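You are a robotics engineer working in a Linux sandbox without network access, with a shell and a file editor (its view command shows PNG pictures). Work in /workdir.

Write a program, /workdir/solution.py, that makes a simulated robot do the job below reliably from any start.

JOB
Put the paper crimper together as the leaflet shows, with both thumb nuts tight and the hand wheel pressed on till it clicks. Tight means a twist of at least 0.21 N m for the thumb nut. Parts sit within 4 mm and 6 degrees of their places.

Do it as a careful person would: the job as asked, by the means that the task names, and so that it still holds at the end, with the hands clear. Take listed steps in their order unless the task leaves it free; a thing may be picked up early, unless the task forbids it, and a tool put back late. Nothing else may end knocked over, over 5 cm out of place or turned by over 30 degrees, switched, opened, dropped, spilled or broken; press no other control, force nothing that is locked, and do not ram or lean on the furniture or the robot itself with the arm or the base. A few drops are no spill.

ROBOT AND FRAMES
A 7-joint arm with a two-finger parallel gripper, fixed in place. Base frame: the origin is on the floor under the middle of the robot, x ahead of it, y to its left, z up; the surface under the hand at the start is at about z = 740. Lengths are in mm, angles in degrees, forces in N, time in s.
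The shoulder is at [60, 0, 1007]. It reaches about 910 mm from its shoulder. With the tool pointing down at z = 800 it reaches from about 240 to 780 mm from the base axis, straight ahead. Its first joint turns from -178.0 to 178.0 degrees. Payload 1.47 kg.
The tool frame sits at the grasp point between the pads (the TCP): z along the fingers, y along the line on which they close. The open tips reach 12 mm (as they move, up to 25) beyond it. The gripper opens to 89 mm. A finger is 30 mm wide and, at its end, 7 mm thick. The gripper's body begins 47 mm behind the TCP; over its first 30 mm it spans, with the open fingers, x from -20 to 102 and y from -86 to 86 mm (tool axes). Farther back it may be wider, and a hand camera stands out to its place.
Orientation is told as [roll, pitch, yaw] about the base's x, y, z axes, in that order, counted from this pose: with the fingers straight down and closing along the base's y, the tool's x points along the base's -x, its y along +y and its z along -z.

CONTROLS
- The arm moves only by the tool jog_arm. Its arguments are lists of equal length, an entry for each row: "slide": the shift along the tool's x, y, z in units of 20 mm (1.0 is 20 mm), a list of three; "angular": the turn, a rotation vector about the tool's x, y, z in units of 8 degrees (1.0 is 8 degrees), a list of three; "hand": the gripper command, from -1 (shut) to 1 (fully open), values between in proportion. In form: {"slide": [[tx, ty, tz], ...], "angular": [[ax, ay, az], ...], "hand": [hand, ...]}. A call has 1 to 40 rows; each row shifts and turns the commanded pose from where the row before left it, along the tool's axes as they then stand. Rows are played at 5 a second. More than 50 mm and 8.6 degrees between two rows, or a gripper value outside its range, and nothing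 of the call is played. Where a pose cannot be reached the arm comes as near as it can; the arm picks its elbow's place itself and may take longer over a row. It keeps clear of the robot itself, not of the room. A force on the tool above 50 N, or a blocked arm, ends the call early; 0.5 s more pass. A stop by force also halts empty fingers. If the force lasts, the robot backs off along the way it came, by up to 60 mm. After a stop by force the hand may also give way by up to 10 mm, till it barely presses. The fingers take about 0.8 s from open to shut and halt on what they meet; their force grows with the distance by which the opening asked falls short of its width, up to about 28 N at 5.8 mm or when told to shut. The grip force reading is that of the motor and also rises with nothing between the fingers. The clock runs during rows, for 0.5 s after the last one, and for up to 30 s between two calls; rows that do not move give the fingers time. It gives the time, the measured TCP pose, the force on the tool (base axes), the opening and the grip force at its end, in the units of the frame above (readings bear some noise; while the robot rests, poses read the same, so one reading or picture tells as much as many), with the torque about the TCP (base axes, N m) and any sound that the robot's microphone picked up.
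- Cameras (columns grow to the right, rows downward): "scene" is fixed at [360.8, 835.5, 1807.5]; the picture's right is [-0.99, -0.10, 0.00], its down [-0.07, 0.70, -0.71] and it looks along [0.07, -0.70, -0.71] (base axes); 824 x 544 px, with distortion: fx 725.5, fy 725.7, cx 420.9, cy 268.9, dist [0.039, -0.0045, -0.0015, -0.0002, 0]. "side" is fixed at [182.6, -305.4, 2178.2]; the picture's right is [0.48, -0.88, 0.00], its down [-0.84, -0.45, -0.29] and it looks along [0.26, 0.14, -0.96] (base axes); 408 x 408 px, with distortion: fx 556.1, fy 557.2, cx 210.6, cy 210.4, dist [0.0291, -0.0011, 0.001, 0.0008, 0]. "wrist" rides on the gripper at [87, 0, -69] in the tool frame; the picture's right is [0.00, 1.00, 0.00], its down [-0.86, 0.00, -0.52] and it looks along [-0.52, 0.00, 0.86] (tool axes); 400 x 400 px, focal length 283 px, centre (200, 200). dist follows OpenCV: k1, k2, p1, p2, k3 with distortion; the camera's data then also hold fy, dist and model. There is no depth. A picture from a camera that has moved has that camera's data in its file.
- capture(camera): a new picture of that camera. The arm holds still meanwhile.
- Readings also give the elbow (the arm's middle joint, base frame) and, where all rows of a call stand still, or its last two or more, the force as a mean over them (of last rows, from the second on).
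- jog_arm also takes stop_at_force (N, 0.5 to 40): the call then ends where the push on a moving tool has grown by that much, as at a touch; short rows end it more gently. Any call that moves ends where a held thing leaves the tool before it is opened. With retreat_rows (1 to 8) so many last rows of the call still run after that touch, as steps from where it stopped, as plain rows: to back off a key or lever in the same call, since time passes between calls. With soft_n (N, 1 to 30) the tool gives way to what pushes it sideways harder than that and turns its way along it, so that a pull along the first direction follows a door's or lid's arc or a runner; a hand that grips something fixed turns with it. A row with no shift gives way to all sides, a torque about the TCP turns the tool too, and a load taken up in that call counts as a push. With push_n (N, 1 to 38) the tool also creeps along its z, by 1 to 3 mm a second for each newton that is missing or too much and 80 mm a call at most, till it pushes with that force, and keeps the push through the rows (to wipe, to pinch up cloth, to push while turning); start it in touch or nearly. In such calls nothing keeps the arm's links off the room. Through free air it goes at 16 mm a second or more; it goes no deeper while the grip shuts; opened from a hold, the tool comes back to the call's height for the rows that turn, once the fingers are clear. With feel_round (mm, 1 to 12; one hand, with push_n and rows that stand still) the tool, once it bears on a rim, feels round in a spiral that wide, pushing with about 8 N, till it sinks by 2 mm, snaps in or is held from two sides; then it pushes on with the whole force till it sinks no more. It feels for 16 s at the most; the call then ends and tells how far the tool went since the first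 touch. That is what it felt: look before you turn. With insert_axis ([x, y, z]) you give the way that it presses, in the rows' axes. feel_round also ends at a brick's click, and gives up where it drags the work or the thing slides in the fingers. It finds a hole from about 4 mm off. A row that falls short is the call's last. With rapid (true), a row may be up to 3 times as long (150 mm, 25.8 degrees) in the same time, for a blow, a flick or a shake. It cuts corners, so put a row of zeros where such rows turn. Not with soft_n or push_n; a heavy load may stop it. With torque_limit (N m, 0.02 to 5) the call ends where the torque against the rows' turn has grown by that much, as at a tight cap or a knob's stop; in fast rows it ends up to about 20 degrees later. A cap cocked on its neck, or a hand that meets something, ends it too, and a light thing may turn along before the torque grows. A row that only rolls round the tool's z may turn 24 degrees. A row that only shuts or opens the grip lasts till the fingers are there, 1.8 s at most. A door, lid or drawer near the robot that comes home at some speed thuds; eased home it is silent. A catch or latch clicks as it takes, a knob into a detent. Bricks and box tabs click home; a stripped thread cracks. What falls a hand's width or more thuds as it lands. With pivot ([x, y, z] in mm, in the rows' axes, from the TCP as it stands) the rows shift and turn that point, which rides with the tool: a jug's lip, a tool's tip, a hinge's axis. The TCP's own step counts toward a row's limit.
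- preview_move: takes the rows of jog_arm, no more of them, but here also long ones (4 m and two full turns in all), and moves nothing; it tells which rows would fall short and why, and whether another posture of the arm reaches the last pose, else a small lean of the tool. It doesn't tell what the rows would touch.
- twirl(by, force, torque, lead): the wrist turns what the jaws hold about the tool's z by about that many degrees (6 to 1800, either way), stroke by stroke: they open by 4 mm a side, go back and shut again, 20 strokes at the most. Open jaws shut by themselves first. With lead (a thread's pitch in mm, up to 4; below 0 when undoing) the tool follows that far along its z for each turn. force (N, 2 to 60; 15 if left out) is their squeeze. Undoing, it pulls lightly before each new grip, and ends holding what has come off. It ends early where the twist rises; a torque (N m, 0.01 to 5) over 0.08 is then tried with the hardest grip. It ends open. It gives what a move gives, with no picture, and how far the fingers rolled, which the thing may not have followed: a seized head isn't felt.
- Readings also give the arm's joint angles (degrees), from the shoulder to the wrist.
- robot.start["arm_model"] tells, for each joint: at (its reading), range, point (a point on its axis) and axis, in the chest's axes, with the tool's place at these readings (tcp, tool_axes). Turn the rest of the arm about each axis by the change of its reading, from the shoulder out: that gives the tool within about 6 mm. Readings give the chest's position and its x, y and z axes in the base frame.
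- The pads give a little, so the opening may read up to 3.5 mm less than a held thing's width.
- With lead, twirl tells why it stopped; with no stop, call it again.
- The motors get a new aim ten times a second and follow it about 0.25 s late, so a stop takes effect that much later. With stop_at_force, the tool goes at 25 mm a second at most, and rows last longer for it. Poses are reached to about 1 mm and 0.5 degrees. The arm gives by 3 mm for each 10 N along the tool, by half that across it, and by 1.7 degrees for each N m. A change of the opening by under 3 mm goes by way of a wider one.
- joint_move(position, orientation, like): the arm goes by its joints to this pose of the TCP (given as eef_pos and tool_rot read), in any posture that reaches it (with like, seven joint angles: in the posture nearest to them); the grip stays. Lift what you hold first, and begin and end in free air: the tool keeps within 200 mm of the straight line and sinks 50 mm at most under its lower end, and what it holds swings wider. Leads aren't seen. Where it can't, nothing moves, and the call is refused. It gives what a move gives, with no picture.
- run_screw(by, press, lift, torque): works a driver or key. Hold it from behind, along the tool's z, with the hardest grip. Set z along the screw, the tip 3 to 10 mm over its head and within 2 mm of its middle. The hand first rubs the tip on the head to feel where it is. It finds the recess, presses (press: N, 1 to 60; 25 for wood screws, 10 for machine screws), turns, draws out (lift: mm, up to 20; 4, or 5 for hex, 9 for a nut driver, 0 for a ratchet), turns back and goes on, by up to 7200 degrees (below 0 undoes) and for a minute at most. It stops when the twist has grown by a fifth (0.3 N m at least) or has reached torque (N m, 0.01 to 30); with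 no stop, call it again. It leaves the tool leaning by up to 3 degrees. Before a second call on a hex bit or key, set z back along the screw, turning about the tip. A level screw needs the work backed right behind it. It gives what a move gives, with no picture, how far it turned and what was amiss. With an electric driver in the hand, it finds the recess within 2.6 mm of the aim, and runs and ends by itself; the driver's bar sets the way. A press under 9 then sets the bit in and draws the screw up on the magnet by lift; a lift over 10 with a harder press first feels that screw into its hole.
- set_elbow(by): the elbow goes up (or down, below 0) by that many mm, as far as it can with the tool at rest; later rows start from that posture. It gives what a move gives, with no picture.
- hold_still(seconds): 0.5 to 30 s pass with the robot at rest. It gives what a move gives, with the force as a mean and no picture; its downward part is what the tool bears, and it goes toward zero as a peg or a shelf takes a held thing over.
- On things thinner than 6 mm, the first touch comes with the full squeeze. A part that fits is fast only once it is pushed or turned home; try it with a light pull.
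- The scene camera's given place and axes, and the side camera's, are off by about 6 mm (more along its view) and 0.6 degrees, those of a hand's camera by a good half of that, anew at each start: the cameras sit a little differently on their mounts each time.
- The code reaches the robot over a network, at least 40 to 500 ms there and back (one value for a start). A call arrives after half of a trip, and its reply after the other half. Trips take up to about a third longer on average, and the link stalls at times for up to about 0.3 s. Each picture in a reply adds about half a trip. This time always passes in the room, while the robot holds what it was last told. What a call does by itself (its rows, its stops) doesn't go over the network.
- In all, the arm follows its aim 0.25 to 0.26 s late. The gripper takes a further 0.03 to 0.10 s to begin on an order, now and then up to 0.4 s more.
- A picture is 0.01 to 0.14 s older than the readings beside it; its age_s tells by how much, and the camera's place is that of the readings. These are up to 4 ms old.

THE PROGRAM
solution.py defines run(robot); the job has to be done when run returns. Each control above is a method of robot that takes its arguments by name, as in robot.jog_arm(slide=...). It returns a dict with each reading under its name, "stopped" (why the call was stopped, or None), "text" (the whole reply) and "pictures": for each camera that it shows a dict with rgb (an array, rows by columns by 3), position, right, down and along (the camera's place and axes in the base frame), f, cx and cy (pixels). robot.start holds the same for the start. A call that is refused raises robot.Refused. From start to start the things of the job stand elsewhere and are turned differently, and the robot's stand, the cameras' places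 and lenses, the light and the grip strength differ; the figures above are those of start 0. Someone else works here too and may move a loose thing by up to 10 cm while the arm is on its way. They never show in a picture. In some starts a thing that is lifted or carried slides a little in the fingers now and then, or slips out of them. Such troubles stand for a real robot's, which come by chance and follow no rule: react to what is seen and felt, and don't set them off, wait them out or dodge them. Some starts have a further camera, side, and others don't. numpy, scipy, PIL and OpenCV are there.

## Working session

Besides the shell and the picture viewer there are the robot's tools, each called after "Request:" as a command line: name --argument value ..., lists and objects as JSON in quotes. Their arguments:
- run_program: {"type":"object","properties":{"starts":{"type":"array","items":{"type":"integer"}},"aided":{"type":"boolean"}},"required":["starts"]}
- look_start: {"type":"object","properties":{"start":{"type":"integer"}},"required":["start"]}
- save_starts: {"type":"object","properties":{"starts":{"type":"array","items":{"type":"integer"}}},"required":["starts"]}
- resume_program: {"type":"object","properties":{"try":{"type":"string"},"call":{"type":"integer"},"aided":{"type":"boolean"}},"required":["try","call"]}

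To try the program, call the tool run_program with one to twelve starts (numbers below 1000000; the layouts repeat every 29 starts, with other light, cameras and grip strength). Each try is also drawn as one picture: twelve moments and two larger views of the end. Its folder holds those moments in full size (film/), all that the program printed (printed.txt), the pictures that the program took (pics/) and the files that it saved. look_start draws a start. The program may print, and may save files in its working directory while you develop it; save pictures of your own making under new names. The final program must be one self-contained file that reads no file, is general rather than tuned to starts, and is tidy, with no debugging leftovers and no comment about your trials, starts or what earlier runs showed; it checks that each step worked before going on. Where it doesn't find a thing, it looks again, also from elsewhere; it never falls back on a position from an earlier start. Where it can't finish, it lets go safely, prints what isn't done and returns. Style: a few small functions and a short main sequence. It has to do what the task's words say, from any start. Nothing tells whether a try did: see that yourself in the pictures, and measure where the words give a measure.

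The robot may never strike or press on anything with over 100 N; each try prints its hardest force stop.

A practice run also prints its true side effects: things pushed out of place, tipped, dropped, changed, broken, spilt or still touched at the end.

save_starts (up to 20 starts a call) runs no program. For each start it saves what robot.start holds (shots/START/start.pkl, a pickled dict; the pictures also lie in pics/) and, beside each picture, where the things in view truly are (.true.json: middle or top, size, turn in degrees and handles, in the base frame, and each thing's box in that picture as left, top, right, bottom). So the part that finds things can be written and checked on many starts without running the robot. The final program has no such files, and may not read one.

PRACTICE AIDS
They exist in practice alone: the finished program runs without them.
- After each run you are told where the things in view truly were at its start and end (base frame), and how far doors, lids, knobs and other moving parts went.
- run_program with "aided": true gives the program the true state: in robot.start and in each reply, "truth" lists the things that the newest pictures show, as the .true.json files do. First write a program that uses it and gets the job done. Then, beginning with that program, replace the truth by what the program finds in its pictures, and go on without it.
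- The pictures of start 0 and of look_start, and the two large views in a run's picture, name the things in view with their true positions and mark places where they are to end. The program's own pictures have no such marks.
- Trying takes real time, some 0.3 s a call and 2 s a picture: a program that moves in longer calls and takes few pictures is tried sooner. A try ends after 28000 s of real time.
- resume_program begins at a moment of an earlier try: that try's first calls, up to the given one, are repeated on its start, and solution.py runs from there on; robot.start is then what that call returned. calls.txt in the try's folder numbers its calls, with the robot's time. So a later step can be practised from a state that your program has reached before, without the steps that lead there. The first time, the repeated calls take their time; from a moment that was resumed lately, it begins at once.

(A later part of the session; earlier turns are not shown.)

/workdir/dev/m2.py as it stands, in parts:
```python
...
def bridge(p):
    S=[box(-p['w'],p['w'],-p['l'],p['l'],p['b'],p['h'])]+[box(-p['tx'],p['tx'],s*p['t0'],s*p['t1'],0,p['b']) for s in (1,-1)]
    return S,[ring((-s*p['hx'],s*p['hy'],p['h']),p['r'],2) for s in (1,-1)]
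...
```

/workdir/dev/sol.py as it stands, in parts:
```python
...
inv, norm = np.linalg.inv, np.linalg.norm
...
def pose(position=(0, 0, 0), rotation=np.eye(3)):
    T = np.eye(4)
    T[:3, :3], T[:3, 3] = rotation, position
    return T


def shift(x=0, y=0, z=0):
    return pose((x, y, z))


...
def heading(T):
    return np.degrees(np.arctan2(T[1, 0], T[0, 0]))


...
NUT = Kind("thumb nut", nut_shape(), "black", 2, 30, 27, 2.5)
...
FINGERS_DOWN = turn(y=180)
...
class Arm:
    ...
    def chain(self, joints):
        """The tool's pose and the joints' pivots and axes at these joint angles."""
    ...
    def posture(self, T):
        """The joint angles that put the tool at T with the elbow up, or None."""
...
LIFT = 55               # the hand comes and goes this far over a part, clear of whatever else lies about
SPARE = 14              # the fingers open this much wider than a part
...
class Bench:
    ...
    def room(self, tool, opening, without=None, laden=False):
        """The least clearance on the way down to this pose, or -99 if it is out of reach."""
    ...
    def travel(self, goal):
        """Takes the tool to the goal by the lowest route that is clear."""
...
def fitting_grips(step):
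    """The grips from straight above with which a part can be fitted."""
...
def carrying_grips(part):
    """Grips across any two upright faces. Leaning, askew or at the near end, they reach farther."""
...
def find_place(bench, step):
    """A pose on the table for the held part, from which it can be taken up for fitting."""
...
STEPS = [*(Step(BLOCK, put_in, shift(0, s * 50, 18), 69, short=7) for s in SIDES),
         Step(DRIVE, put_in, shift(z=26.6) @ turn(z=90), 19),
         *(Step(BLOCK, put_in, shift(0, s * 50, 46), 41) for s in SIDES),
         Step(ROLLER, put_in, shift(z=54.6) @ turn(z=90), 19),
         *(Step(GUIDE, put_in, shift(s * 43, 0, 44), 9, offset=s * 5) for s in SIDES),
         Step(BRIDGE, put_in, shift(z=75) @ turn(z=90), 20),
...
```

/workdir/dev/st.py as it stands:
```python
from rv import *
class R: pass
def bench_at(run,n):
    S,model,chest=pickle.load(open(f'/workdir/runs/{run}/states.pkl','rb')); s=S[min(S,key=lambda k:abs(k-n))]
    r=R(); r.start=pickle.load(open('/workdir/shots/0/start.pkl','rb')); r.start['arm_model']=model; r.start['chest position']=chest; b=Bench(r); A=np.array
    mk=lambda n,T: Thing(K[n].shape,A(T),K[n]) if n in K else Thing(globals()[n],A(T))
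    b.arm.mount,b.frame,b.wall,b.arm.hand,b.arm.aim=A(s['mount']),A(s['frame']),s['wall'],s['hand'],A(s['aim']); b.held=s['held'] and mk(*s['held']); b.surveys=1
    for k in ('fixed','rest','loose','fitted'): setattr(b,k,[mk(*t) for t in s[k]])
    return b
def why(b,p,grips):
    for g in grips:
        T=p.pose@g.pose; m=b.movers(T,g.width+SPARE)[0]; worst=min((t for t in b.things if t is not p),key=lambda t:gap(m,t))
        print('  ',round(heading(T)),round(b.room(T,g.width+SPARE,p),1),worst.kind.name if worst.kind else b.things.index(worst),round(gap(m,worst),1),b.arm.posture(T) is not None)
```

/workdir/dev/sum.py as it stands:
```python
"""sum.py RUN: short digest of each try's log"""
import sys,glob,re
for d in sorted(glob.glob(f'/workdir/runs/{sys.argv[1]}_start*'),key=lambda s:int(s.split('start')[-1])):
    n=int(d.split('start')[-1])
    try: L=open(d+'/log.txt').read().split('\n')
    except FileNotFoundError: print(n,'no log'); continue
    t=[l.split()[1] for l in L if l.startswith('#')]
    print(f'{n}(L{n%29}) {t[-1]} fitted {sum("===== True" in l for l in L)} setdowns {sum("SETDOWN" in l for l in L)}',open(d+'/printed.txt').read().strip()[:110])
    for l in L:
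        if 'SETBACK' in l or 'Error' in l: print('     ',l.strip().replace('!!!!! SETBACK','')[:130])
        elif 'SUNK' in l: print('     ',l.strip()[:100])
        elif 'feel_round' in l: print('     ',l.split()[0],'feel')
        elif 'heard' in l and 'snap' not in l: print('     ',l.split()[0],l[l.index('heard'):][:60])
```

Request:
run_program --starts '[126,127,128,129,130,131,132,133,134,135,136,139]' --aided true

```text
start 126: the program ran to its end; ended at 719 s after 324 calls; force stops 0; side effects: none; picture: runs/015_start126/film.png
truly, at the start (base frame, mm): bearing block middle [698.0, 121.0, 754.0], turned -31.0 degrees; bearing block middle [520.0, -88.0, 754.0], turned 110.0 degrees; bearing block middle [639.0, -26.0, 754.0], turned -9.0 degrees; bearing block middle [681.0, -280.0, 754.0], turned 105.0 degrees; drive roller middle [455.0, 28.0, 761.0], turned 177.0 degrees; top roller middle [520.0, 35.0, 761.0], turned 177.0 degrees; paper guide middle [449.0, -100.0, 748.0], turned -153.0 degrees; paper guide middle [562.0, -308.0, 748.0], turned -48.0 degrees; bridge plate middle [414.0, -241.0, 750.0], turned 55.0 degrees; thumb nut middle [577.0, -460.0, 747.0], turned 49.0 degrees; thumb nut middle [737.0, -262.0, 747.0], turned -118.0 degrees; hand wheel middle [710.0, -418.0, 758.0], turned 63.0 degrees; roller rest middle [487.0, 36.0, 751.0], turned -93.0 degrees
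truly, at the end (base frame, mm): bearing block middle [618.0, -109.0, 800.0], turned -90.0 degrees; bearing block middle [618.0, -109.0, 772.0], turned 90.0 degrees; bearing block middle [618.0, -210.0, 772.0], turned -90.0 degrees; bearing block middle [618.0, -210.0, 800.0], turned 90.0 degrees; drive roller middle [618.0, -172.0, 780.0], turned 180.0 degrees; top roller middle [618.0, -160.0, 808.0], turned -180.0 degrees; paper guide middle [661.0, -160.0, 792.0], turned -90.0 degrees; paper guide middle [575.0, -160.0, 792.0], turned 90.0 degrees; bridge plate middle [618.0, -160.0, 825.0], turned 90.0 degrees; thumb nut middle [597.0, -110.0, 842.0], turned 15.0 degrees; thumb nut middle [639.0, -210.0, 842.0], turned 166.0 degrees; hand wheel middle [618.0, -242.0, 780.0], turned 179.0 degrees; roller rest middle [487.0, 36.0, 751.0], turned -93.0 degrees; black straw middle [473.0, 213.0, 745.0], turned -91.0 degrees; black straw middle [520.0, 221.0, 745.0], turned -88.0 degrees; blue straw middle [567.0, 215.0, 745.0], turned -91.0 degrees
The paper crimper is put together.

start 127: the program ran to its end; ended at 851 s after 332 calls; force stops 0; side effects: none; picture: runs/015_start127/film.png
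truly, at the start (base frame, mm): bearing block middle [578.0, 13.0, 754.0], turned 84.0 degrees; bearing block middle [719.0, 264.0, 754.0], turned -8.0 degrees; bearing block middle [561.0, -30.0, 754.0], turned 5.0 degrees; bearing block middle [381.0, 195.0, 754.0], turned 96.0 degrees; drive roller middle [586.0, 288.0, 761.0], turned -162.0 degrees; top roller middle [644.0, 317.0, 761.0], turned -162.0 degrees; paper guide middle [814.0, -168.0, 748.0], turned 173.0 degrees; paper guide middle [680.0, 18.0, 748.0], turned -7.0 degrees; bridge plate middle [523.0, -159.0, 750.0], turned 138.0 degrees; thumb nut middle [734.0, -139.0, 747.0], turned -106.0 degrees; thumb nut middle [494.0, 182.0, 747.0], turned -18.0 degrees; hand wheel middle [669.0, -66.0, 758.0], turned 58.0 degrees
truly, at the end (base frame, mm): bearing block middle [619.0, 191.0, 800.0], turned 90.0 degrees; bearing block middle [618.0, 90.0, 800.0], turned -90.0 degrees; bearing block middle [618.0, 89.0, 772.0], turned 90.0 degrees; bearing block middle [618.0, 191.0, 772.0], turned 90.0 degrees; drive roller middle [618.0, 128.0, 780.0], turned 180.0 degrees; top roller middle [618.0, 140.0, 808.0], turned 0.0 degrees; paper guide middle [576.0, 140.0, 792.0], turned 90.0 degrees; paper guide middle [662.0, 140.0, 792.0], turned 90.0 degrees; bridge plate middle [618.0, 140.0, 825.0], turned -90.0 degrees; thumb nut middle [639.0, 90.0, 842.0], turned -143.0 degrees; thumb nut middle [597.0, 190.0, 842.0], turned 27.0 degrees; hand wheel middle [618.0, 58.0, 780.0], turned 179.0 degrees
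The paper crimper is put together.

start 128: the program ran to its end; ended at 762 s after 308 calls; force stops 0; side effects: none; picture: runs/015_start128/film.png
truly, at the start (base frame, mm): bearing block middle [350.0, 301.0, 754.0], turned 173.0 degrees; bearing block middle [433.0, 176.0, 754.0], turned 70.0 degrees; bearing block middle [671.0, 278.0, 754.0], turned 142.0 degrees; bearing block middle [697.0, 367.0, 754.0], turned -118.0 degrees; drive roller middle [527.0, 340.0, 761.0], turned 174.0 degrees; top roller middle [592.0, 343.0, 761.0], turned 174.0 degrees; paper guide middle [558.0, 3.0, 748.0], turned -176.0 degrees; paper guide middle [549.0, -88.0, 748.0], turned -24.0 degrees; bridge plate middle [411.0, 67.0, 750.0], turned 139.0 degrees; thumb nut middle [675.0, 26.0, 747.0], turned -34.0 degrees; thumb nut middle [714.0, -43.0, 747.0], turned -4.0 degrees; hand wheel middle [596.0, -169.0, 758.0], turned 69.0 degrees; roller rest middle [559.0, 347.0, 751.0], turned -96.0 degrees; black straw middle [473.0, 513.0, 745.0], turned -91.0 degrees; black straw middle [520.0, 521.0, 745.0], turned -88.0 degrees
truly, at the end (base frame, mm): bearing block middle [618.0, 191.0, 772.0], turned 90.0 degrees; bearing block middle [618.0, 90.0, 772.0], turned 90.0 degrees; bearing block middle [619.0, 191.0, 800.0], turned 90.0 degrees; bearing block middle [618.0, 91.0, 800.0], turned -90.0 degrees; drive roller middle [618.0, 129.0, 780.0], turned 180.0 degrees; top roller middle [618.0, 141.0, 808.0], turned 0.0 degrees; paper guide middle [575.0, 141.0, 792.0], turned -90.0 degrees; paper guide middle [661.0, 141.0, 792.0], turned -90.0 degrees; bridge plate middle [618.0, 141.0, 825.0], turned 90.0 degrees; thumb nut middle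 [597.0, 190.0, 842.0], turned -139.0 degrees; thumb nut middle [639.0, 90.0, 842.0], turned -74.0 degrees; hand wheel middle [618.0, 58.0, 780.0], turned 175.0 degrees
The paper crimper is put together.

start 129: the program ran to its end; ended at 735 s after 326 calls; force stops 0; side effects: none; picture: runs/015_start129/film.png
truly, at the start (base frame, mm): bearing block middle [714.0, 103.0, 754.0], turned 177.0 degrees; bearing block middle [801.0, 139.0, 754.0], turned -160.0 degrees; bearing block middle [404.0, 146.0, 754.0], turned 65.0 degrees; bearing block middle [724.0, 162.0, 754.0], turned 129.0 degrees; drive roller middle [597.0, 201.0, 761.0], turned 169.0 degrees; top roller middle [661.0, 199.0, 761.0], turned 169.0 degrees; paper guide middle [538.0, 66.0, 748.0], turned 72.0 degrees; paper guide middle [666.0, -189.0, 748.0], turned -114.0 degrees; bridge plate middle [456.0, -108.0, 750.0], turned 52.0 degrees; thumb nut middle [675.0, -347.0, 747.0], turned -41.0 degrees; thumb nut middle [759.0, -125.0, 747.0], turned -57.0 degrees; hand wheel middle [712.0, -268.0, 758.0], turned 75.0 degrees; black straw middle [523.0, 363.0, 745.0], turned -91.0 degrees; black straw middle [570.0, 371.0, 745.0], turned -88.0 degrees; wooden bead middle [520.0, 468.0, 747.0], turned 0.0 degrees; blue straw middle [617.0, 365.0, 745.0], turned -91.0 degrees
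truly, at the end (base frame, mm): bearing block middle [668.0, -60.0, 772.0], turned 90.0 degrees; bearing block middle [669.0, -60.0, 800.0], turned -90.0 degrees; bearing block middle [669.0, 41.0, 772.0], turned 90.0 degrees; bearing block middle [669.0, 41.0, 800.0], turned 90.0 degrees; drive roller middle [669.0, -21.0, 780.0], turned 180.0 degrees; top roller middle [669.0, -11.0, 808.0], turned 0.0 degrees; paper guide middle [711.0, -10.0, 792.0], turned -90.0 degrees; paper guide middle [626.0, -10.0, 792.0], turned -90.0 degrees; bridge plate middle [669.0, -10.0, 825.0], turned -90.0 degrees; thumb nut middle [647.0, 40.0, 842.0], turned -79.0 degrees; thumb nut middle [689.0, -60.0, 842.0], turned -51.0 degrees; hand wheel middle [668.0, -92.0, 780.0], turned 178.0 degrees; roller rest middle [629.0, 205.0, 751.0], turned -101.0 degrees
The paper crimper is put together.

start 130: the program ran to its end; ended at 785 s after 313 calls; force stops 0; side effects: none; picture: runs/015_start130/film.png
truly, at the start (base frame, mm): bearing block middle [438.0, 157.0, 754.0], turned 89.0 degrees; bearing block middle [644.0, 277.0, 754.0], turned -53.0 degrees; bearing block middle [719.0, 275.0, 754.0], turned 58.0 degrees; bearing block middle [589.0, 32.0, 754.0], turned -34.0 degrees; drive roller middle [473.0, 346.0, 761.0], turned -177.0 degrees; top roller middle [536.0, 359.0, 761.0], turned -177.0 degrees; paper guide middle [469.0, -36.0, 748.0], turned -38.0 degrees; paper guide middle [682.0, -42.0, 748.0], turned -46.0 degrees; bridge plate middle [453.0, 75.0, 750.0], turned 146.0 degrees; thumb nut middle [830.0, -199.0, 747.0], turned 152.0 degrees; thumb nut middle [468.0, -109.0, 747.0], turned -169.0 degrees; hand wheel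 middle [602.0, -70.0, 758.0], turned 113.0 degrees; roller rest middle [503.0, 357.0, 751.0], turned -87.0 degrees
truly, at the end (base frame, mm): bearing block middle [618.0, 191.0, 772.0], turned 90.0 degrees; bearing block middle [618.0, 191.0, 800.0], turned -90.0 degrees; bearing block middle [618.0, 90.0, 800.0], turned -90.0 degrees; bearing block middle [618.0, 90.0, 772.0], turned 92.0 degrees; drive roller middle [617.0, 129.0, 780.0], turned -180.0 degrees; top roller middle [617.0, 140.0, 808.0], turned -180.0 degrees; paper guide middle [661.0, 141.0, 792.0], turned -90.0 degrees; paper guide middle [575.0, 140.0, 792.0], turned -90.0 degrees; bridge plate middle [618.0, 139.0, 825.0], turned 90.0 degrees; thumb nut middle [639.0, 90.0, 842.0], turned 87.0 degrees; thumb nut middle [597.0, 190.0, 842.0], turned 165.0 degrees; hand wheel middle [618.0, 59.0, 780.0], turned 2.0 degrees
The paper crimper is put together.

start 131: the program ran to its end; ended at 756 s after 343 calls; force stops 0; side effects: none; picture: runs/015_start131/film.png
truly, at the start (base frame, mm): bearing block middle [726.0, -254.0, 754.0], turned -24.0 degrees; bearing block middle [721.0, 69.0, 754.0], turned 82.0 degrees; bearing block middle [775.0, 92.0, 754.0], turned -97.0 degrees; bearing block middle [447.0, 4.0, 754.0], turned 92.0 degrees; drive roller middle [580.0, 104.0, 761.0], turned -176.0 degrees; top roller middle [643.0, 118.0, 761.0], turned -176.0 degrees; paper guide middle [502.0, -249.0, 748.0], turned 96.0 degrees; paper guide middle [776.0, -48.0, 748.0], turned 118.0 degrees; bridge plate middle [495.0, -119.0, 750.0], turned -124.0 degrees; thumb nut middle [646.0, -3.0, 747.0], turned -48.0 degrees; thumb nut middle [673.0,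 -260.0, 747.0], turned -91.0 degrees; hand wheel middle [671.0, -351.0, 758.0], turned 92.0 degrees; black straw middle [523.0, 263.0, 745.0], turned -91.0 degrees; black straw middle [570.0, 271.0, 745.0], turned -88.0 degrees; roller rest middle [610.0, 116.0, 751.0], turned -86.0 degrees; wooden bead middle [520.0, 368.0, 747.0], turned 0.0 degrees
truly, at the end (base frame, mm): bearing block middle [668.0, -59.0, 800.0], turned -90.0 degrees; bearing block middle [668.0, -161.0, 772.0], turned 90.0 degrees; bearing block middle [667.0, -161.0, 800.0], turned 90.0 degrees; bearing block middle [668.0, -59.0, 772.0], turned 90.0 degrees; drive roller middle [668.0, -122.0, 780.0], turned 180.0 degrees; top roller middle [668.0, -109.0, 808.0], turned 180.0 degrees; paper guide middle [711.0, -110.0, 792.0], turned 90.0 degrees; paper guide middle [625.0, -110.0, 792.0], turned -90.0 degrees; bridge plate middle [667.0, -110.0, 825.0], turned 90.0 degrees; thumb nut middle [689.0, -160.0, 842.0], turned -167.0 degrees; thumb nut middle [647.0, -60.0, 842.0], turned -76.0 degrees; hand wheel middle [668.0, -193.0, 780.0], turned 179.0 degrees; roller rest middle [610.0, 116.0, 751.0], turned -86.0 degrees; black straw middle [523.0, 263.0, 745.0], turned -91.0 degrees; black straw middle [570.0, 271.0, 745.0], turned -88.0 degrees; blue straw middle [617.0, 265.0, 745.0], turned -91.0 degrees
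The paper crimper is put together.

start 132: the program ran to its end; ended at 809 s after 343 calls; force stops 0; side effects: none; picture: runs/015_start132/film.png
truly, at the start (base frame, mm): bearing block middle [603.0, 306.0, 754.0], turned 1.0 degrees; bearing block middle [621.0, 237.0, 754.0], turned 92.0 degrees; bearing block middle [510.0, 61.0, 754.0], turned -46.0 degrees; bearing block middle [734.0, 111.0, 754.0], turned 111.0 degrees; drive roller middle [489.0, 230.0, 761.0], turned -172.0 degrees; top roller middle [551.0, 249.0, 761.0], turned -172.0 degrees; paper guide middle [725.0, -136.0, 748.0], turned -19.0 degrees; paper guide middle [459.0, -52.0, 748.0], turned -24.0 degrees; bridge plate middle [512.0, -240.0, 750.0], turned -97.0 degrees; thumb nut middle [732.0, 37.0, 747.0], turned -42.0 degrees; thumb nut middle [813.0, -234.0, 747.0], turned 77.0 degrees; hand wheel middle [604.0, -205.0, 758.0], turned 118.0 degrees; black straw middle [473.0, 413.0, 745.0], turned -91.0 degrees; black straw middle [520.0, 421.0, 745.0], turned -88.0 degrees; roller rest middle [518.0, 244.0, 751.0], turned -82.0 degrees; wooden bead middle [470.0, 518.0, 747.0], turned 0.0 degrees
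truly, at the end (base frame, mm): bearing block middle [618.0, 91.0, 800.0], turned 90.0 degrees; bearing block middle [618.0, -9.0, 772.0], turned 90.0 degrees; bearing block middle [618.0, 91.0, 772.0], turned -90.0 degrees; bearing block middle [619.0, -10.0, 800.0], turned 90.0 degrees; drive roller middle [618.0, 29.0, 780.0], turned -180.0 degrees; top roller middle [618.0, 39.0, 808.0], turned -180.0 degrees; paper guide middle [576.0, 40.0, 792.0], turned -90.0 degrees; paper guide middle [661.0, 40.0, 792.0], turned -90.0 degrees; bridge plate middle [619.0, 40.0, 825.0], turned 90.0 degrees; thumb nut middle [597.0, 90.0, 842.0], turned 164.0 degrees; thumb nut middle [639.0, -10.0, 842.0], turned 39.0 degrees; hand wheel middle [618.0, -42.0, 780.0], turned 179.0 degrees; roller rest middle [518.0, 244.0, 751.0], turned -82.0 degrees
The paper crimper is put together.

start 133: the program ran to its end; ended at 752 s after 337 calls; force stops 0; side effects: none; picture: runs/015_start133/film.png
truly, at the start (base frame, mm): bearing block middle [457.0, -89.0, 754.0], turned -22.0 degrees; bearing block middle [787.0, -142.0, 754.0], turned 17.0 degrees; bearing block middle [715.0, 67.0, 754.0], turned -131.0 degrees; bearing block middle [511.0, -93.0, 754.0], turned 160.0 degrees; drive roller middle [480.0, 17.0, 761.0], turned -162.0 degrees; top roller middle [538.0, 46.0, 761.0], turned -162.0 degrees; paper guide middle [520.0, -200.0, 748.0], turned 55.0 degrees; paper guide middle [613.0, -315.0, 748.0], turned -12.0 degrees; bridge plate middle [515.0, -325.0, 750.0], turned -78.0 degrees; thumb nut middle [715.0, -242.0, 747.0], turned 15.0 degrees; thumb nut middle [797.0, -6.0, 747.0], turned 16.0 degrees; hand wheel middle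 [684.0, -392.0, 758.0], turned 128.0 degrees; roller rest middle [507.0, 36.0, 751.0], turned -72.0 degrees
truly, at the end (base frame, mm): bearing block middle [668.0, -59.0, 772.0], turned -90.0 degrees; bearing block middle [669.0, -161.0, 800.0], turned -90.0 degrees; bearing block middle [668.0, -59.0, 800.0], turned -90.0 degrees; bearing block middle [668.0, -160.0, 772.0], turned 90.0 degrees; drive roller middle [668.0, -121.0, 780.0], turned -180.0 degrees; top roller middle [668.0, -110.0, 808.0], turned -180.0 degrees; paper guide middle [711.0, -110.0, 792.0], turned 90.0 degrees; paper guide middle [626.0, -110.0, 792.0], turned -90.0 degrees; bridge plate middle [668.0, -110.0, 825.0], turned -90.0 degrees; thumb nut middle [647.0, -60.0, 842.0], turned -15.0 degrees; thumb nut middle [689.0, -160.0, 842.0], turned -14.0 degrees; hand wheel middle [668.0, -192.0, 780.0], turned 178.0 degrees; roller rest middle [507.0, 36.0, 751.0], turned -72.0 degrees; black straw middle [523.0, 263.0, 745.0], turned -91.0 degrees; black straw middle [570.0, 271.0, 745.0], turned -88.0 degrees; blue straw middle [617.0, 265.0, 745.0], turned -91.0 degrees
The paper crimper is put together.

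start 134: the program ran to its end; ended at 192 s after 139 calls; force stops 0; side effects: cr block2 is still touched; picture: runs/015_start134/film.png
truly, at the start (base frame, mm): bearing block middle [481.0, -219.0, 754.0], turned 151.0 degrees; bearing block middle [572.0, 18.0, 754.0], turned 31.0 degrees; bearing block middle [779.0, 141.0, 754.0], turned -66.0 degrees; bearing block middle [656.0, 93.0, 754.0], turned -92.0 degrees; drive roller middle [442.0, -52.0, 761.0], turned -174.0 degrees; top roller middle [505.0, -36.0, 761.0], turned -174.0 degrees; paper guide middle [673.0, 33.0, 748.0], turned 37.0 degrees; paper guide middle [657.0, -339.0, 748.0], turned 119.0 degrees; bridge plate middle [462.0, -351.0, 750.0], turned -173.0 degrees; thumb nut middle [542.0, -439.0, 747.0], turned -154.0 degrees; thumb nut middle [677.0, -442.0, 747.0], turned 148.0 degrees; hand wheel middle [743.0, -369.0, 758.0], turned 63.0 degrees; roller rest middle [472.0, -39.0, 751.0], turned -84.0 degrees; black straw middle [473.0, 213.0, 745.0], turned -91.0 degrees; black straw middle [520.0, 221.0, 745.0], turned -88.0 degrees; blue straw middle [567.0, 215.0, 745.0], turned -91.0 degrees
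truly, at the end (base frame, mm): bearing block middle [618.0, -110.0, 772.0], turned 89.0 degrees; bearing block middle [619.0, -210.0, 772.0], turned 90.0 degrees; bearing block middle [777.0, 139.0, 883.0], turned -67.0 degrees; bearing block middle [619.0, -110.0, 800.0], turned -90.0 degrees; drive roller middle [618.0, -170.0, 780.0], turned 180.0 degrees; top roller middle [505.0, -36.0, 761.0], turned -174.0 degrees; paper guide middle [673.0, 33.0, 748.0], turned 37.0 degrees; paper guide middle [657.0, -339.0, 748.0], turned 119.0 degrees; bridge plate middle [462.0, -351.0, 750.0], turned -173.0 degrees; thumb nut middle [542.0, -439.0, 747.0], turned -154.0 degrees; thumb nut middle [677.0, -442.0, 747.0], turned 148.0 degrees; hand wheel middle [743.0, -369.0, 758.0], turned 63.0 degrees; purple straw middle [661.0, 220.0, 745.0], turned -88.0 degrees; teal straw middle [614.0, 211.0, 745.0], turned -90.0 degrees; blue straw middle [567.0, 215.0, 745.0], turned -91.0 degrees; leaflet middle [867.0, 390.0, 873.0], turned -90.0 degrees
Stopped: it found no way there; nothing moved. Not done: bearing block, top roller, paper guide, paper guide, bridge plate, thumb nut, thumb nut, hand wheel

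start 135: the program ran to its end; ended at 780 s after 321 calls; force stops 0; side effects: none; picture: runs/015_start135/film.png
truly, at the start (base frame, mm): bearing block middle [509.0, -78.0, 754.0], turned 86.0 degrees; bearing block middle [400.0, 229.0, 754.0], turned -169.0 degrees; bearing block middle [636.0, 171.0, 754.0], turned -53.0 degrees; bearing block middle [671.0, 270.0, 754.0], turned -19.0 degrees; drive roller middle [519.0, 233.0, 761.0], turned 180.0 degrees; top roller middle [583.0, 242.0, 761.0], turned 180.0 degrees; paper guide middle [559.0, -263.0, 748.0], turned 133.0 degrees; paper guide middle [773.0, -170.0, 748.0], turned -79.0 degrees; bridge plate middle [616.0, -130.0, 750.0], turned -136.0 degrees; thumb nut middle [807.0, -295.0, 747.0], turned -142.0 degrees; thumb nut middle [471.0, -270.0, 747.0], turned -58.0 degrees; hand wheel middle [706.0, -227.0, 758.0], turned 94.0 degrees
truly, at the end (base frame, mm): bearing block middle [618.0, -10.0, 772.0], turned 90.0 degrees; bearing block middle [618.0, 91.0, 772.0], turned -90.0 degrees; bearing block middle [618.0, 91.0, 800.0], turned -90.0 degrees; bearing block middle [618.0, -10.0, 800.0], turned -90.0 degrees; drive roller middle [618.0, 29.0, 780.0], turned -180.0 degrees; top roller middle [618.0, 41.0, 808.0], turned 0.0 degrees; paper guide middle [661.0, 41.0, 792.0], turned 90.0 degrees; paper guide middle [575.0, 40.0, 792.0], turned -90.0 degrees; bridge plate middle [618.0, 40.0, 825.0], turned 90.0 degrees; thumb nut middle [639.0, -10.0, 842.0], turned -164.0 degrees; thumb nut middle [597.0, 90.0, 842.0], turned -104.0 degrees; hand wheel middle [618.0, -42.0, 780.0], turned 6.0 degrees; roller rest middle [550.0, 243.0, 751.0], turned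 -90.0 degrees
The paper crimper is put together.

start 136: the program ran to its end; ended at 854 s after 344 calls; force stops 0; side effects: none; picture: runs/015_start136/film.png
truly, at the start (base frame, mm): bearing block middle [691.0, -248.0, 754.0], turned 74.0 degrees; bearing block middle [719.0, 203.0, 754.0], turned -97.0 degrees; bearing block middle [663.0, -163.0, 754.0], turned 117.0 degrees; bearing block middle [717.0, -146.0, 754.0], turned -177.0 degrees; drive roller middle [504.0, 64.0, 761.0], turned -147.0 degrees; top roller middle [552.0, 107.0, 761.0], turned -147.0 degrees; paper guide middle [733.0, -19.0, 748.0], turned 104.0 degrees; paper guide middle [431.0, -305.0, 748.0], turned -9.0 degrees; bridge plate middle [379.0, -111.0, 750.0], turned 36.0 degrees; thumb nut middle [556.0, -258.0, 747.0], turned 88.0 degrees; thumb nut middle [504.0, -237.0, 747.0], turned 161.0 degrees; hand wheel middle [736.0, -300.0, 758.0], turned 69.0 degrees; roller rest middle [524.0, 89.0, 751.0], turned -57.0 degrees; black straw middle [473.0, 313.0, 745.0], turned -91.0 degrees; black straw middle [520.0, 321.0, 745.0], turned -88.0 degrees
truly, at the end (base frame, mm): bearing block middle [618.0, -110.0, 772.0], turned 90.0 degrees; bearing block middle [617.0, -9.0, 800.0], turned -90.0 degrees; bearing block middle [617.0, -110.0, 800.0], turned 90.0 degrees; bearing block middle [618.0, -9.0, 772.0], turned -90.0 degrees; drive roller middle [618.0, -71.0, 780.0], turned 180.0 degrees; top roller middle [618.0, -60.0, 808.0], turned 0.0 degrees; paper guide middle [575.0, -60.0, 792.0], turned 90.0 degrees; paper guide middle [661.0, -59.0, 792.0], turned -90.0 degrees; bridge plate middle [618.0, -59.0, 825.0], turned 90.0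 degrees; thumb nut middle [639.0, -110.0, 842.0], turned 42.0 degrees; thumb nut middle [597.0, -10.0, 842.0], turned 129.0 degrees; hand wheel middle [618.0, -142.0, 780.0], turned 0.0 degrees; roller rest middle [524.0, 89.0, 751.0], turned -57.0 degrees; black straw middle [473.0, 313.0, 745.0], turned -91.0 degrees
The paper crimper is put together.

start 139: the program ran to its end; ended at 621 s after 259 calls; force stops 0; side effects: none; picture: runs/015_start139/film.png
truly, at the start (base frame, mm): bearing block middle [539.0, -35.0, 754.0], turned 46.0 degrees; bearing block middle [625.0, -148.0, 754.0], turned -57.0 degrees; bearing block middle [774.0, -108.0, 754.0], turned -164.0 degrees; bearing block middle [479.0, 0.0, 754.0], turned 160.0 degrees; drive roller middle [593.0, 179.0, 761.0], turned 158.0 degrees; top roller middle [656.0, 163.0, 761.0], turned 158.0 degrees; paper guide middle [717.0, -176.0, 748.0], turned 130.0 degrees; paper guide middle [603.0, -294.0, 748.0], turned 100.0 degrees; bridge plate middle [476.0, -162.0, 750.0], turned 74.0 degrees; thumb nut middle [678.0, -332.0, 747.0], turned 12.0 degrees; thumb nut middle [765.0, -42.0, 747.0], turned 4.0 degrees; hand wheel middle [794.0, -210.0, 758.0], turned 106.0 degrees
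truly, at the end (base frame, mm): bearing block middle [668.0, -60.0, 772.0], turned 89.0 degrees; bearing block middle [668.0, 40.0, 800.0], turned 90.0 degrees; bearing block middle [669.0, -61.0, 800.0], turned -90.0 degrees; bearing block middle [668.0, 41.0, 772.0], turned 90.0 degrees; drive roller middle [668.0, -20.0, 780.0], turned -180.0 degrees; top roller middle [669.0, -10.0, 808.0], turned 0.0 degrees; paper guide middle [626.0, -10.0, 792.0], turned 90.0 degrees; paper guide middle [712.0, -10.0, 792.0], turned 90.0 degrees; bridge plate middle [667.0, -10.0, 825.0], turned -90.0 degrees; thumb nut middle [647.0, 40.0, 842.0], turned -16.0 degrees; thumb nut middle [765.0, -42.0, 747.0], turned 4.0 degrees; hand wheel middle [794.0, -210.0, 758.0], turned 106.0 degrees; roller rest middle [626.0, 176.0, 751.0], turned -112.0 degrees
Stopped: the hand cannot get at the thumb nut. Not done: thumb nut, hand wheel
```

```bash
cd /workdir
python dev/sum.py 015; grep -n -B12 -A8 "SETBACK" runs/015_start134/log.txt | head -50 | cut -c1-220
```

```text
126(L10) t719 fitted 12 setdowns 2 The paper crimper is put together.
127(L11) t851 fitted 12 setdowns 2 The paper crimper is put together.
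      #35 feel
      @217  the bridge plate has slid in the fingers
      @310 check_hold [-6.85  0.17 14.52] SUNK TRUE [-5.2 -0.3 14.7] tilt 90
      @312 check_hold [-6.85  0.17 14.51] SUNK TRUE [-6.1 -0.9 15.1] tilt 90
128(L12) t762 fitted 12 setdowns 1 The paper crimper is put together.
129(L13) t734 fitted 12 setdowns 1 The paper crimper is put together.
      @190  the held thing left the tool; the commanded pose is now the measured one
130(L14) t785 fitted 12 setdowns 1 The paper crimper is put together.
      @53 check_hold [ 0.08 -0.17 27.43] SUNK TRUE [ 0.   0.5 27.1] tilt 2
131(L15) t756 fitted 12 setdowns 3 The paper crimper is put together.
      @210 check_hold [ 4.72  0.01 17.31] SUNK TRUE [ 5.2 -0.  17. ] tilt 2
      @213 check_hold [ 4.72  0.01 17.61] SUNK TRUE [ 5.7 -0.7 18.1] tilt 3
132(L16) t809 fitted 12 setdowns 3 The paper crimper is put together.
133(L17) t752 fitted 12 setdowns 3 The paper crimper is put together.
134(L18) t190 fitted 4 setdowns 0 Stopped: it found no way there; nothing moved. Not done: bearing block, top roller, paper guide, paper guide, 
      @108  it found no way there; nothing moved
      @110  it found no way there; nothing moved
      @112  it found no way there; nothing moved
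      @114  it found no way there; nothing moved
      @116  it found no way there; nothing moved
      @118  it found no way there; nothing moved
      @120  it found no way there; nothing moved
      @122  it found no way there; nothing moved
      @124  it found no way there; nothing moved
      @126  it found no way there; nothing moved
      @128  it found no way there; nothing moved
135(L19) t780 fitted 12 setdowns 2 The paper crimper is put together.
136(L20) t854 fitted 12 setdowns 2 The paper crimper is put together.
      @168 check_hold [-5.32  0.19 21.23] SUNK TRUE [-4.6 -0.4 21.7] tilt 2
      @171 check_hold [-5.32  0.19 21.31] SUNK TRUE [-4.9  0.2 21.8] tilt 2
      @225 check_hold [ 0.61  0.19 24.1 ] SUNK TRUE [ 0.5  0.4 24. ] tilt 0
      @228 check_hold [ 0.61  0.19 24.04] SUNK TRUE [ 0.5  0.7 24.5] tilt 0
      @288  the hand wheel is no longer there
      @302  the part has slipped out
139(L23) t621 fitted 10 setdowns 1 Stopped: the hand cannot get at the thumb nut. Not done: thumb nut, hand wheel
      @248  the hand cannot get at the thumb nut
      @249  the hand cannot get at the thumb nut
      @250  the hand cannot get at the thumb nut
      @251  the hand cannot get at the thumb nut
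      @252  the hand cannot get at the thumb nut
      @253  the hand cannot get at the thumb nut
      @254  the hand cannot get at the thumb nut
      @255  the hand cannot get at the thumb nut
      @256  the hand cannot get at the thumb nut
      @257  the hand cannot get at the thumb nut
104-#99 t143 joint err [ 0.1 -0.   0.6] -> [618.2, -90.1, 890.6] [0.1, 0.1, -90.0] F[-0.2, -0.5, -0.5] w26.6 
105-   @100 is_fitted ===== True bearing block [ 0.63  0.    0.2   0.57 -0.15 -0.02] s0.85
106-   @100 choose_grip bearing block [778.4 140.8 740.   -0.   -0.   23.7] of 2 -> None
107-   @100 choose_grip bearing block [778.4 140.8 740.   -0.   -0.   23.7] of 320 -> (array([ 768.8,  136.6,  772.2,    0. ,   52. , -156.3]), 18, 9.9)
108-#101 t147 jog_a 1x[0. 0. 0.] w32  -> [618.2, -90.3, 890.7] [0.1, 0.1, -90.1] F[-0.9, -0.5, 0.2] w32.1 
109-#102 t150 joint err [-0.  -0.2  0.7] -> [768.8, 136.4, 827.9] [-0.4, 52.2, -156.7] F[0.4, 0.3, -0.7] w32.1 
110-   @103 recheck True bearing block [778.5 141.1 740.   -0.   -0.   23.7]
111-#104 t151 joint err [ 0.4 -0.1 -0.1] -> [769.3, 136.8, 812.1] [-0.3, 52.2, -156.6] F[0.6, -0.7, 0.0] w32.1 
112-#105 t154 jog_a 10x[-30.3   0.   23.7] w32 {'stop_at_force': 5} -> [769.4, 136.9, 774.2] [-0.3, 52.2, -156.6] F[-0.1, -0.7, -0.9] w32.1 
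113-#106 t155 joint err [-0.1 -0.2  0.5] -> [768.8, 136.7, 772.7] [-0.3, 52.2, -156.6] F[-0.6, 0.1, -0.3] w32.1 
114-#107 t156 jog_a 1x[0. 0. 0.] w0  -> [769.5, 136.6, 772.5] [-0.3, 52.1, -156.6] F[0.4, -0.5, -0.3] w18.4 
115-#108 t158 jog_a 4x[ 43.3  -0.  -33.9] w0  -> [769.1, 136.7, 827.5] [-0.3, 52.1, -156.6] F[0.3, 0.2, -0.8] w18.4 
116:   @108 !!!!! SETBACK it found no way there; nothing moved
117-#109 t161 jog_a 1x[0. 0. 0.] w0  -> [769.6, 136.5, 827.9] [-0.3, 52.1, -156.6] F[0.3, 0.8, -0.8] w18.4 
118-#110 t164 jog_a 8x[ 57.7   0.6 -44.4] w0  -> [768.9, 136.3, 899.7] [-0.2, 52.1, -156.5] F[0.6, -0.8, -0.8] w18.4 
119:   @110 !!!!! SETBACK it found no way there; nothing moved
120-#111 t166 jog_a 1x[0. 0. 0.] w0  -> [769.3, 136.5, 900.0] [-0.3, 52.1, -156.6] F[0.3, -0.7, -1.2] w18.4 
121-#112 t166 jog_a 1x[-0.2 -0.1 -0.2] w0  -> [769.2, 136.5, 900.0] [-0.3, 52.1, -156.6] F[0.3, -0.6, 0.3] w18.4 
122:   @112 !!!!! SETBACK it found no way there; nothing moved
123-#113 t169 jog_a 1x[0. 0. 0.] w0  -> [768.7, 136.1, 899.7] [-0.3, 52.1, -156.6] F[0.4, 0.9, -1.1] w18.4 
124-#114 t169 jog_a 1x[-0.4  0.1 -0.6] w0  -> [768.6, 135.8, 899.9] [-0.3, 52.1, -156.6] F[-0.1, -0.3, 0.4] w18.4 
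125:   @114 !!!!! SETBACK it found no way there; nothing moved
126-#115 t172 jog_a 1x[0. 0. 0.] w0  -> [768.6, 135.8, 899.9] [-0.3, 52.1, -156.6] F[0.2, 0.0, -1.2] w18.4 
127-#116 t172 jog_a 1x[-0.1  0.2 -0.2] w0  -> [768.0, 134.8, 900.5] [-0.3, 52.1, -156.6] F[-0.8, 0.2, -0.6] w18.4 
128:   @116 !!!!! SETBACK it found no way there; nothing moved
129-#117 t174 jog_a 1x[0. 0. 0.] w0  -> [768.1, 134.9, 900.6] [-0.3, 52.1, -156.6] F[-0.6, 0.1, -1.3] w18.4 
130-#118 t175 jog_a 1x[-0.   0.6 -1. ] w0  -> [767.5, 134.3, 901.4] [-0.3, 52.1, -156.6] F[0.3, -0.3, -1.3] w18.4 
131:   @118 !!!!! SETBACK it found no way there; nothing moved
132-#119 t177 jog_a 1x[0. 0. 0.] w0  -> [767.6, 134.3, 901.2] [-0.3, 52.1, -156.6] F[-0.2, -0.2, -0.4] w18.4 
133-#120 t178 jog_a 1x[ 0.   0.3 -0.9] w0  -> [767.6, 134.3, 901.2] [-0.3, 52.1, -156.6] F[0.2, 0.0, -0.3] w18.4 
134:   @120 !!!!! SETBACK it found no way there; nothing moved
135-#121 t180 jog_a 1x[0. 0. 0.] w0  -> [767.6, 134.3, 901.2] [-0.3, 52.1, -156.6] F[0.4, -0.7, -0.5] w18.4 
136-#122 t181 jog_a 1x[ 0. -0.  0.] w0  -> [767.6, 134.3, 901.2] [-0.3, 52.1, -156.6] F[0.4, 0.1, -1.0] w18.4 
137:   @122 !!!!! SETBACK it found no way there; nothing moved
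138-#123 t183 jog_a 1x[0. 0. 0.] w0  -> [767.6, 134.3, 901.2] [-0.3, 52.1, -156.6] F[0.3, -0.2, -0.6] w18.4 
139-#124 t184 jog_a 1x[ 0.  0. -0.] w0  -> [767.6, 134.3, 901.2] [-0.3, 52.1, -156.6] F[-0.2, -0.1, -1.2] w18.4 
140:   @124 !!!!! SETBACK it found no way there; nothing moved
141-#125 t187 jog_a 1x[0. 0. 0.] w0  -> [767.6, 134.3, 901.2] [-0.3, 52.1, -156.6] F[0.6, -0.7, -0.4] w18.4 
142-#126 t187 jog_a 1x[0. 0. 0.] w0  -> [767.6, 134.3, 901.2] [-0.3, 52.1, -156.6] F[-0.7, -0.9, -0.9] w18.4 
143:   @126 !!!!! SETBACK it found no way there; nothing moved
144-#127 t190 jog_a 1x[0. 0. 0.] w0  -> [767.6, 134.3, 901.2] [-0.3, 52.1, -156.6] F[-0.1, -1.0, -0.3] w18.4 
145-#128 t190 jog_a 1x[0. 0. 0.] w0  -> [767.6, 134.3, 901.2] [-0.3, 52.1, -156.6] F[-0.5, 0.0, -1.3] w18.4 
146:   @128 !!!!! SETBACK it found no way there; nothing moved
```

```bash
cd /workdir/dev; cat > t13.py <<'EOF'
from st import *
b=bench_at('015_start139',248); p=[t for t in b.loose if t.kind is NUT][0]; print(p.middle,heading(p.pose),[ (t.pose[:3,3],heading(t.pose)) for t in b.fixed])
why(b,p,fitting_grips(STEPS[-2]))
G=carrying_grips(p)
R=[(b.room(p.pose@g.pose,g.width+SPARE,p),g) for g in G]; R.sort(key=lambda r:-r[0])
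for r,g in R[:8]:
    T=p.pose@g.pose; print(round(r,1),g.cost,Rotation.from_matrix((T@FINGERS_DOWN)[:3,:3]).as_euler('xyz',degrees=True)); why(b,p,[g])
print('frame only'); b.fitted=[]
R=[(b.room(p.pose@g.pose,g.width+SPARE,p),g) for g in G]; R.sort(key=lambda r:-r[0])
for r,g in R[:4]:
    T=p.pose@g.pose; print(round(r,1),g.cost,Rotation.from_matrix((T@FINGERS_DOWN)[:3,:3]).as_euler('xyz',degrees=True)); why(b,p,[g])
b=bench_at('015_start134',108)
T=pose([769.1, 136.7, 827.5],Rotation.from_euler('xyz',[-0.3, 52.1, -156.6],degrees=True).as_matrix())@FINGERS_DOWN
j=b.arm.posture(T); b.arm.reading={'joint angles':j,'eef_pos':T[:3,3],'tool_rot':[-0.3, 52.1, -156.6],'gripper_width':18.4}
q=find_place(b,STEPS[4]); G=shift(z=LIFT)@q.pose@inv(b.held.pose); k=b.arm.posture(G); print(j,k,G[:3,3])
for t in np.linspace(0,1,9): print(b.arm.chain(j+(k-j)*t)[0][:3,3])
b.arm.move=lambda T: print('move',T[:3,3],b.arm.posture(T)); b.travel(G)
EOF
python t13.py
```

```text
[764.78 -41.39 747.6 ] 20.587291224497037 [(array([668.01,  -9.54, 740.  ]), 0.10697974553721078), (array([   0.  , -441.54,  740.  ]), 0.0), (array([828.2 ,  46.33, 740.  ]), -0.8426299166466181), (array([821.32, 541.7 , 740.  ]), 0.010158562935490362)]
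   21 -1.8 2 -1.8 True
   51 -6.5 paper guide -6.5 True
   81 -8.0 paper guide -7.9 True
   111 -3.6 0 -3.6 True
   141 -17.1 bridge plate -17.0 True
   171 -99 top roller -8.1 False
   -159 -16.3 bridge plate -16.3 True
   -129 -6.5 paper guide -6.5 True
   -99 -8.0 paper guide -7.9 True
   -69 -3.6 0 -3.6 True
   -39 -2.1 0 -2.1 True
   -9 -3.6 2 -3.7 True
-0.9 10.4 [  0.    52.   -99.41]
   81 -0.9 0 -0.9 True
-0.9 8.8 [  0.    44.   -99.41]
   81 -0.9 0 -0.9 True
-1.5 0.0 [   0.      0.   -159.41]
   21 -1.5 2 -1.6 True
-1.7 10.0 [  0.     0.   -69.41]
   111 -1.7 0 -1.6 True
-1.8 15.8 [  0.    44.   -99.41]
   81 -1.8 0 -1.7 True
-2.1 14.0 [  0.    35.   -99.41]
   81 -2.1 0 -1.9 True
-2.1 0.0 [  0.     0.   140.59]
   -39 -2.1 0 -2.1 True
-2.2 7.0 [  0.     0.   170.59]
   -9 -2.2 0 -2.2 True
frame only
3.0 7.0 [  0.     0.   -39.41]
   141 3.0 0 3.0 True
0.6 7.0 [ 0.    0.   50.59]
   -129 0.6 0 0.7 True
0.4 2.0 [  0.    10.   140.59]
   -39 0.4 0 0.4 True
-0.9 10.4 [  0.    52.   -99.41]
   81 -0.9 0 -0.9 True
[  13.47   43.01    0.     89.4   116.35    9.04 -122.78] [ 13.84  34.58   0.   102.72 -59.86  65.37 131.89] [628.26 -31.19 827.5 ]
[769.   136.8  827.48]
[767.64 165.74 836.49]
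[747.13 192.68 830.81]
[711.95 204.41 812.77]
[670.73 192.02 789.51]
[634.04 153.52 770.96]
[611.58  94.69 767.08]
[609.43  27.84 785.12]
[628.26 -31.19 827.5 ]
move [628.26 -31.19 927.5 ] [ 14.64  24.57   0.   101.73 -55.79  71.73 122.24]
move [628.26 -31.19 827.5 ] [ 13.84  34.58   0.   102.72 -59.86  65.37 131.89]
```

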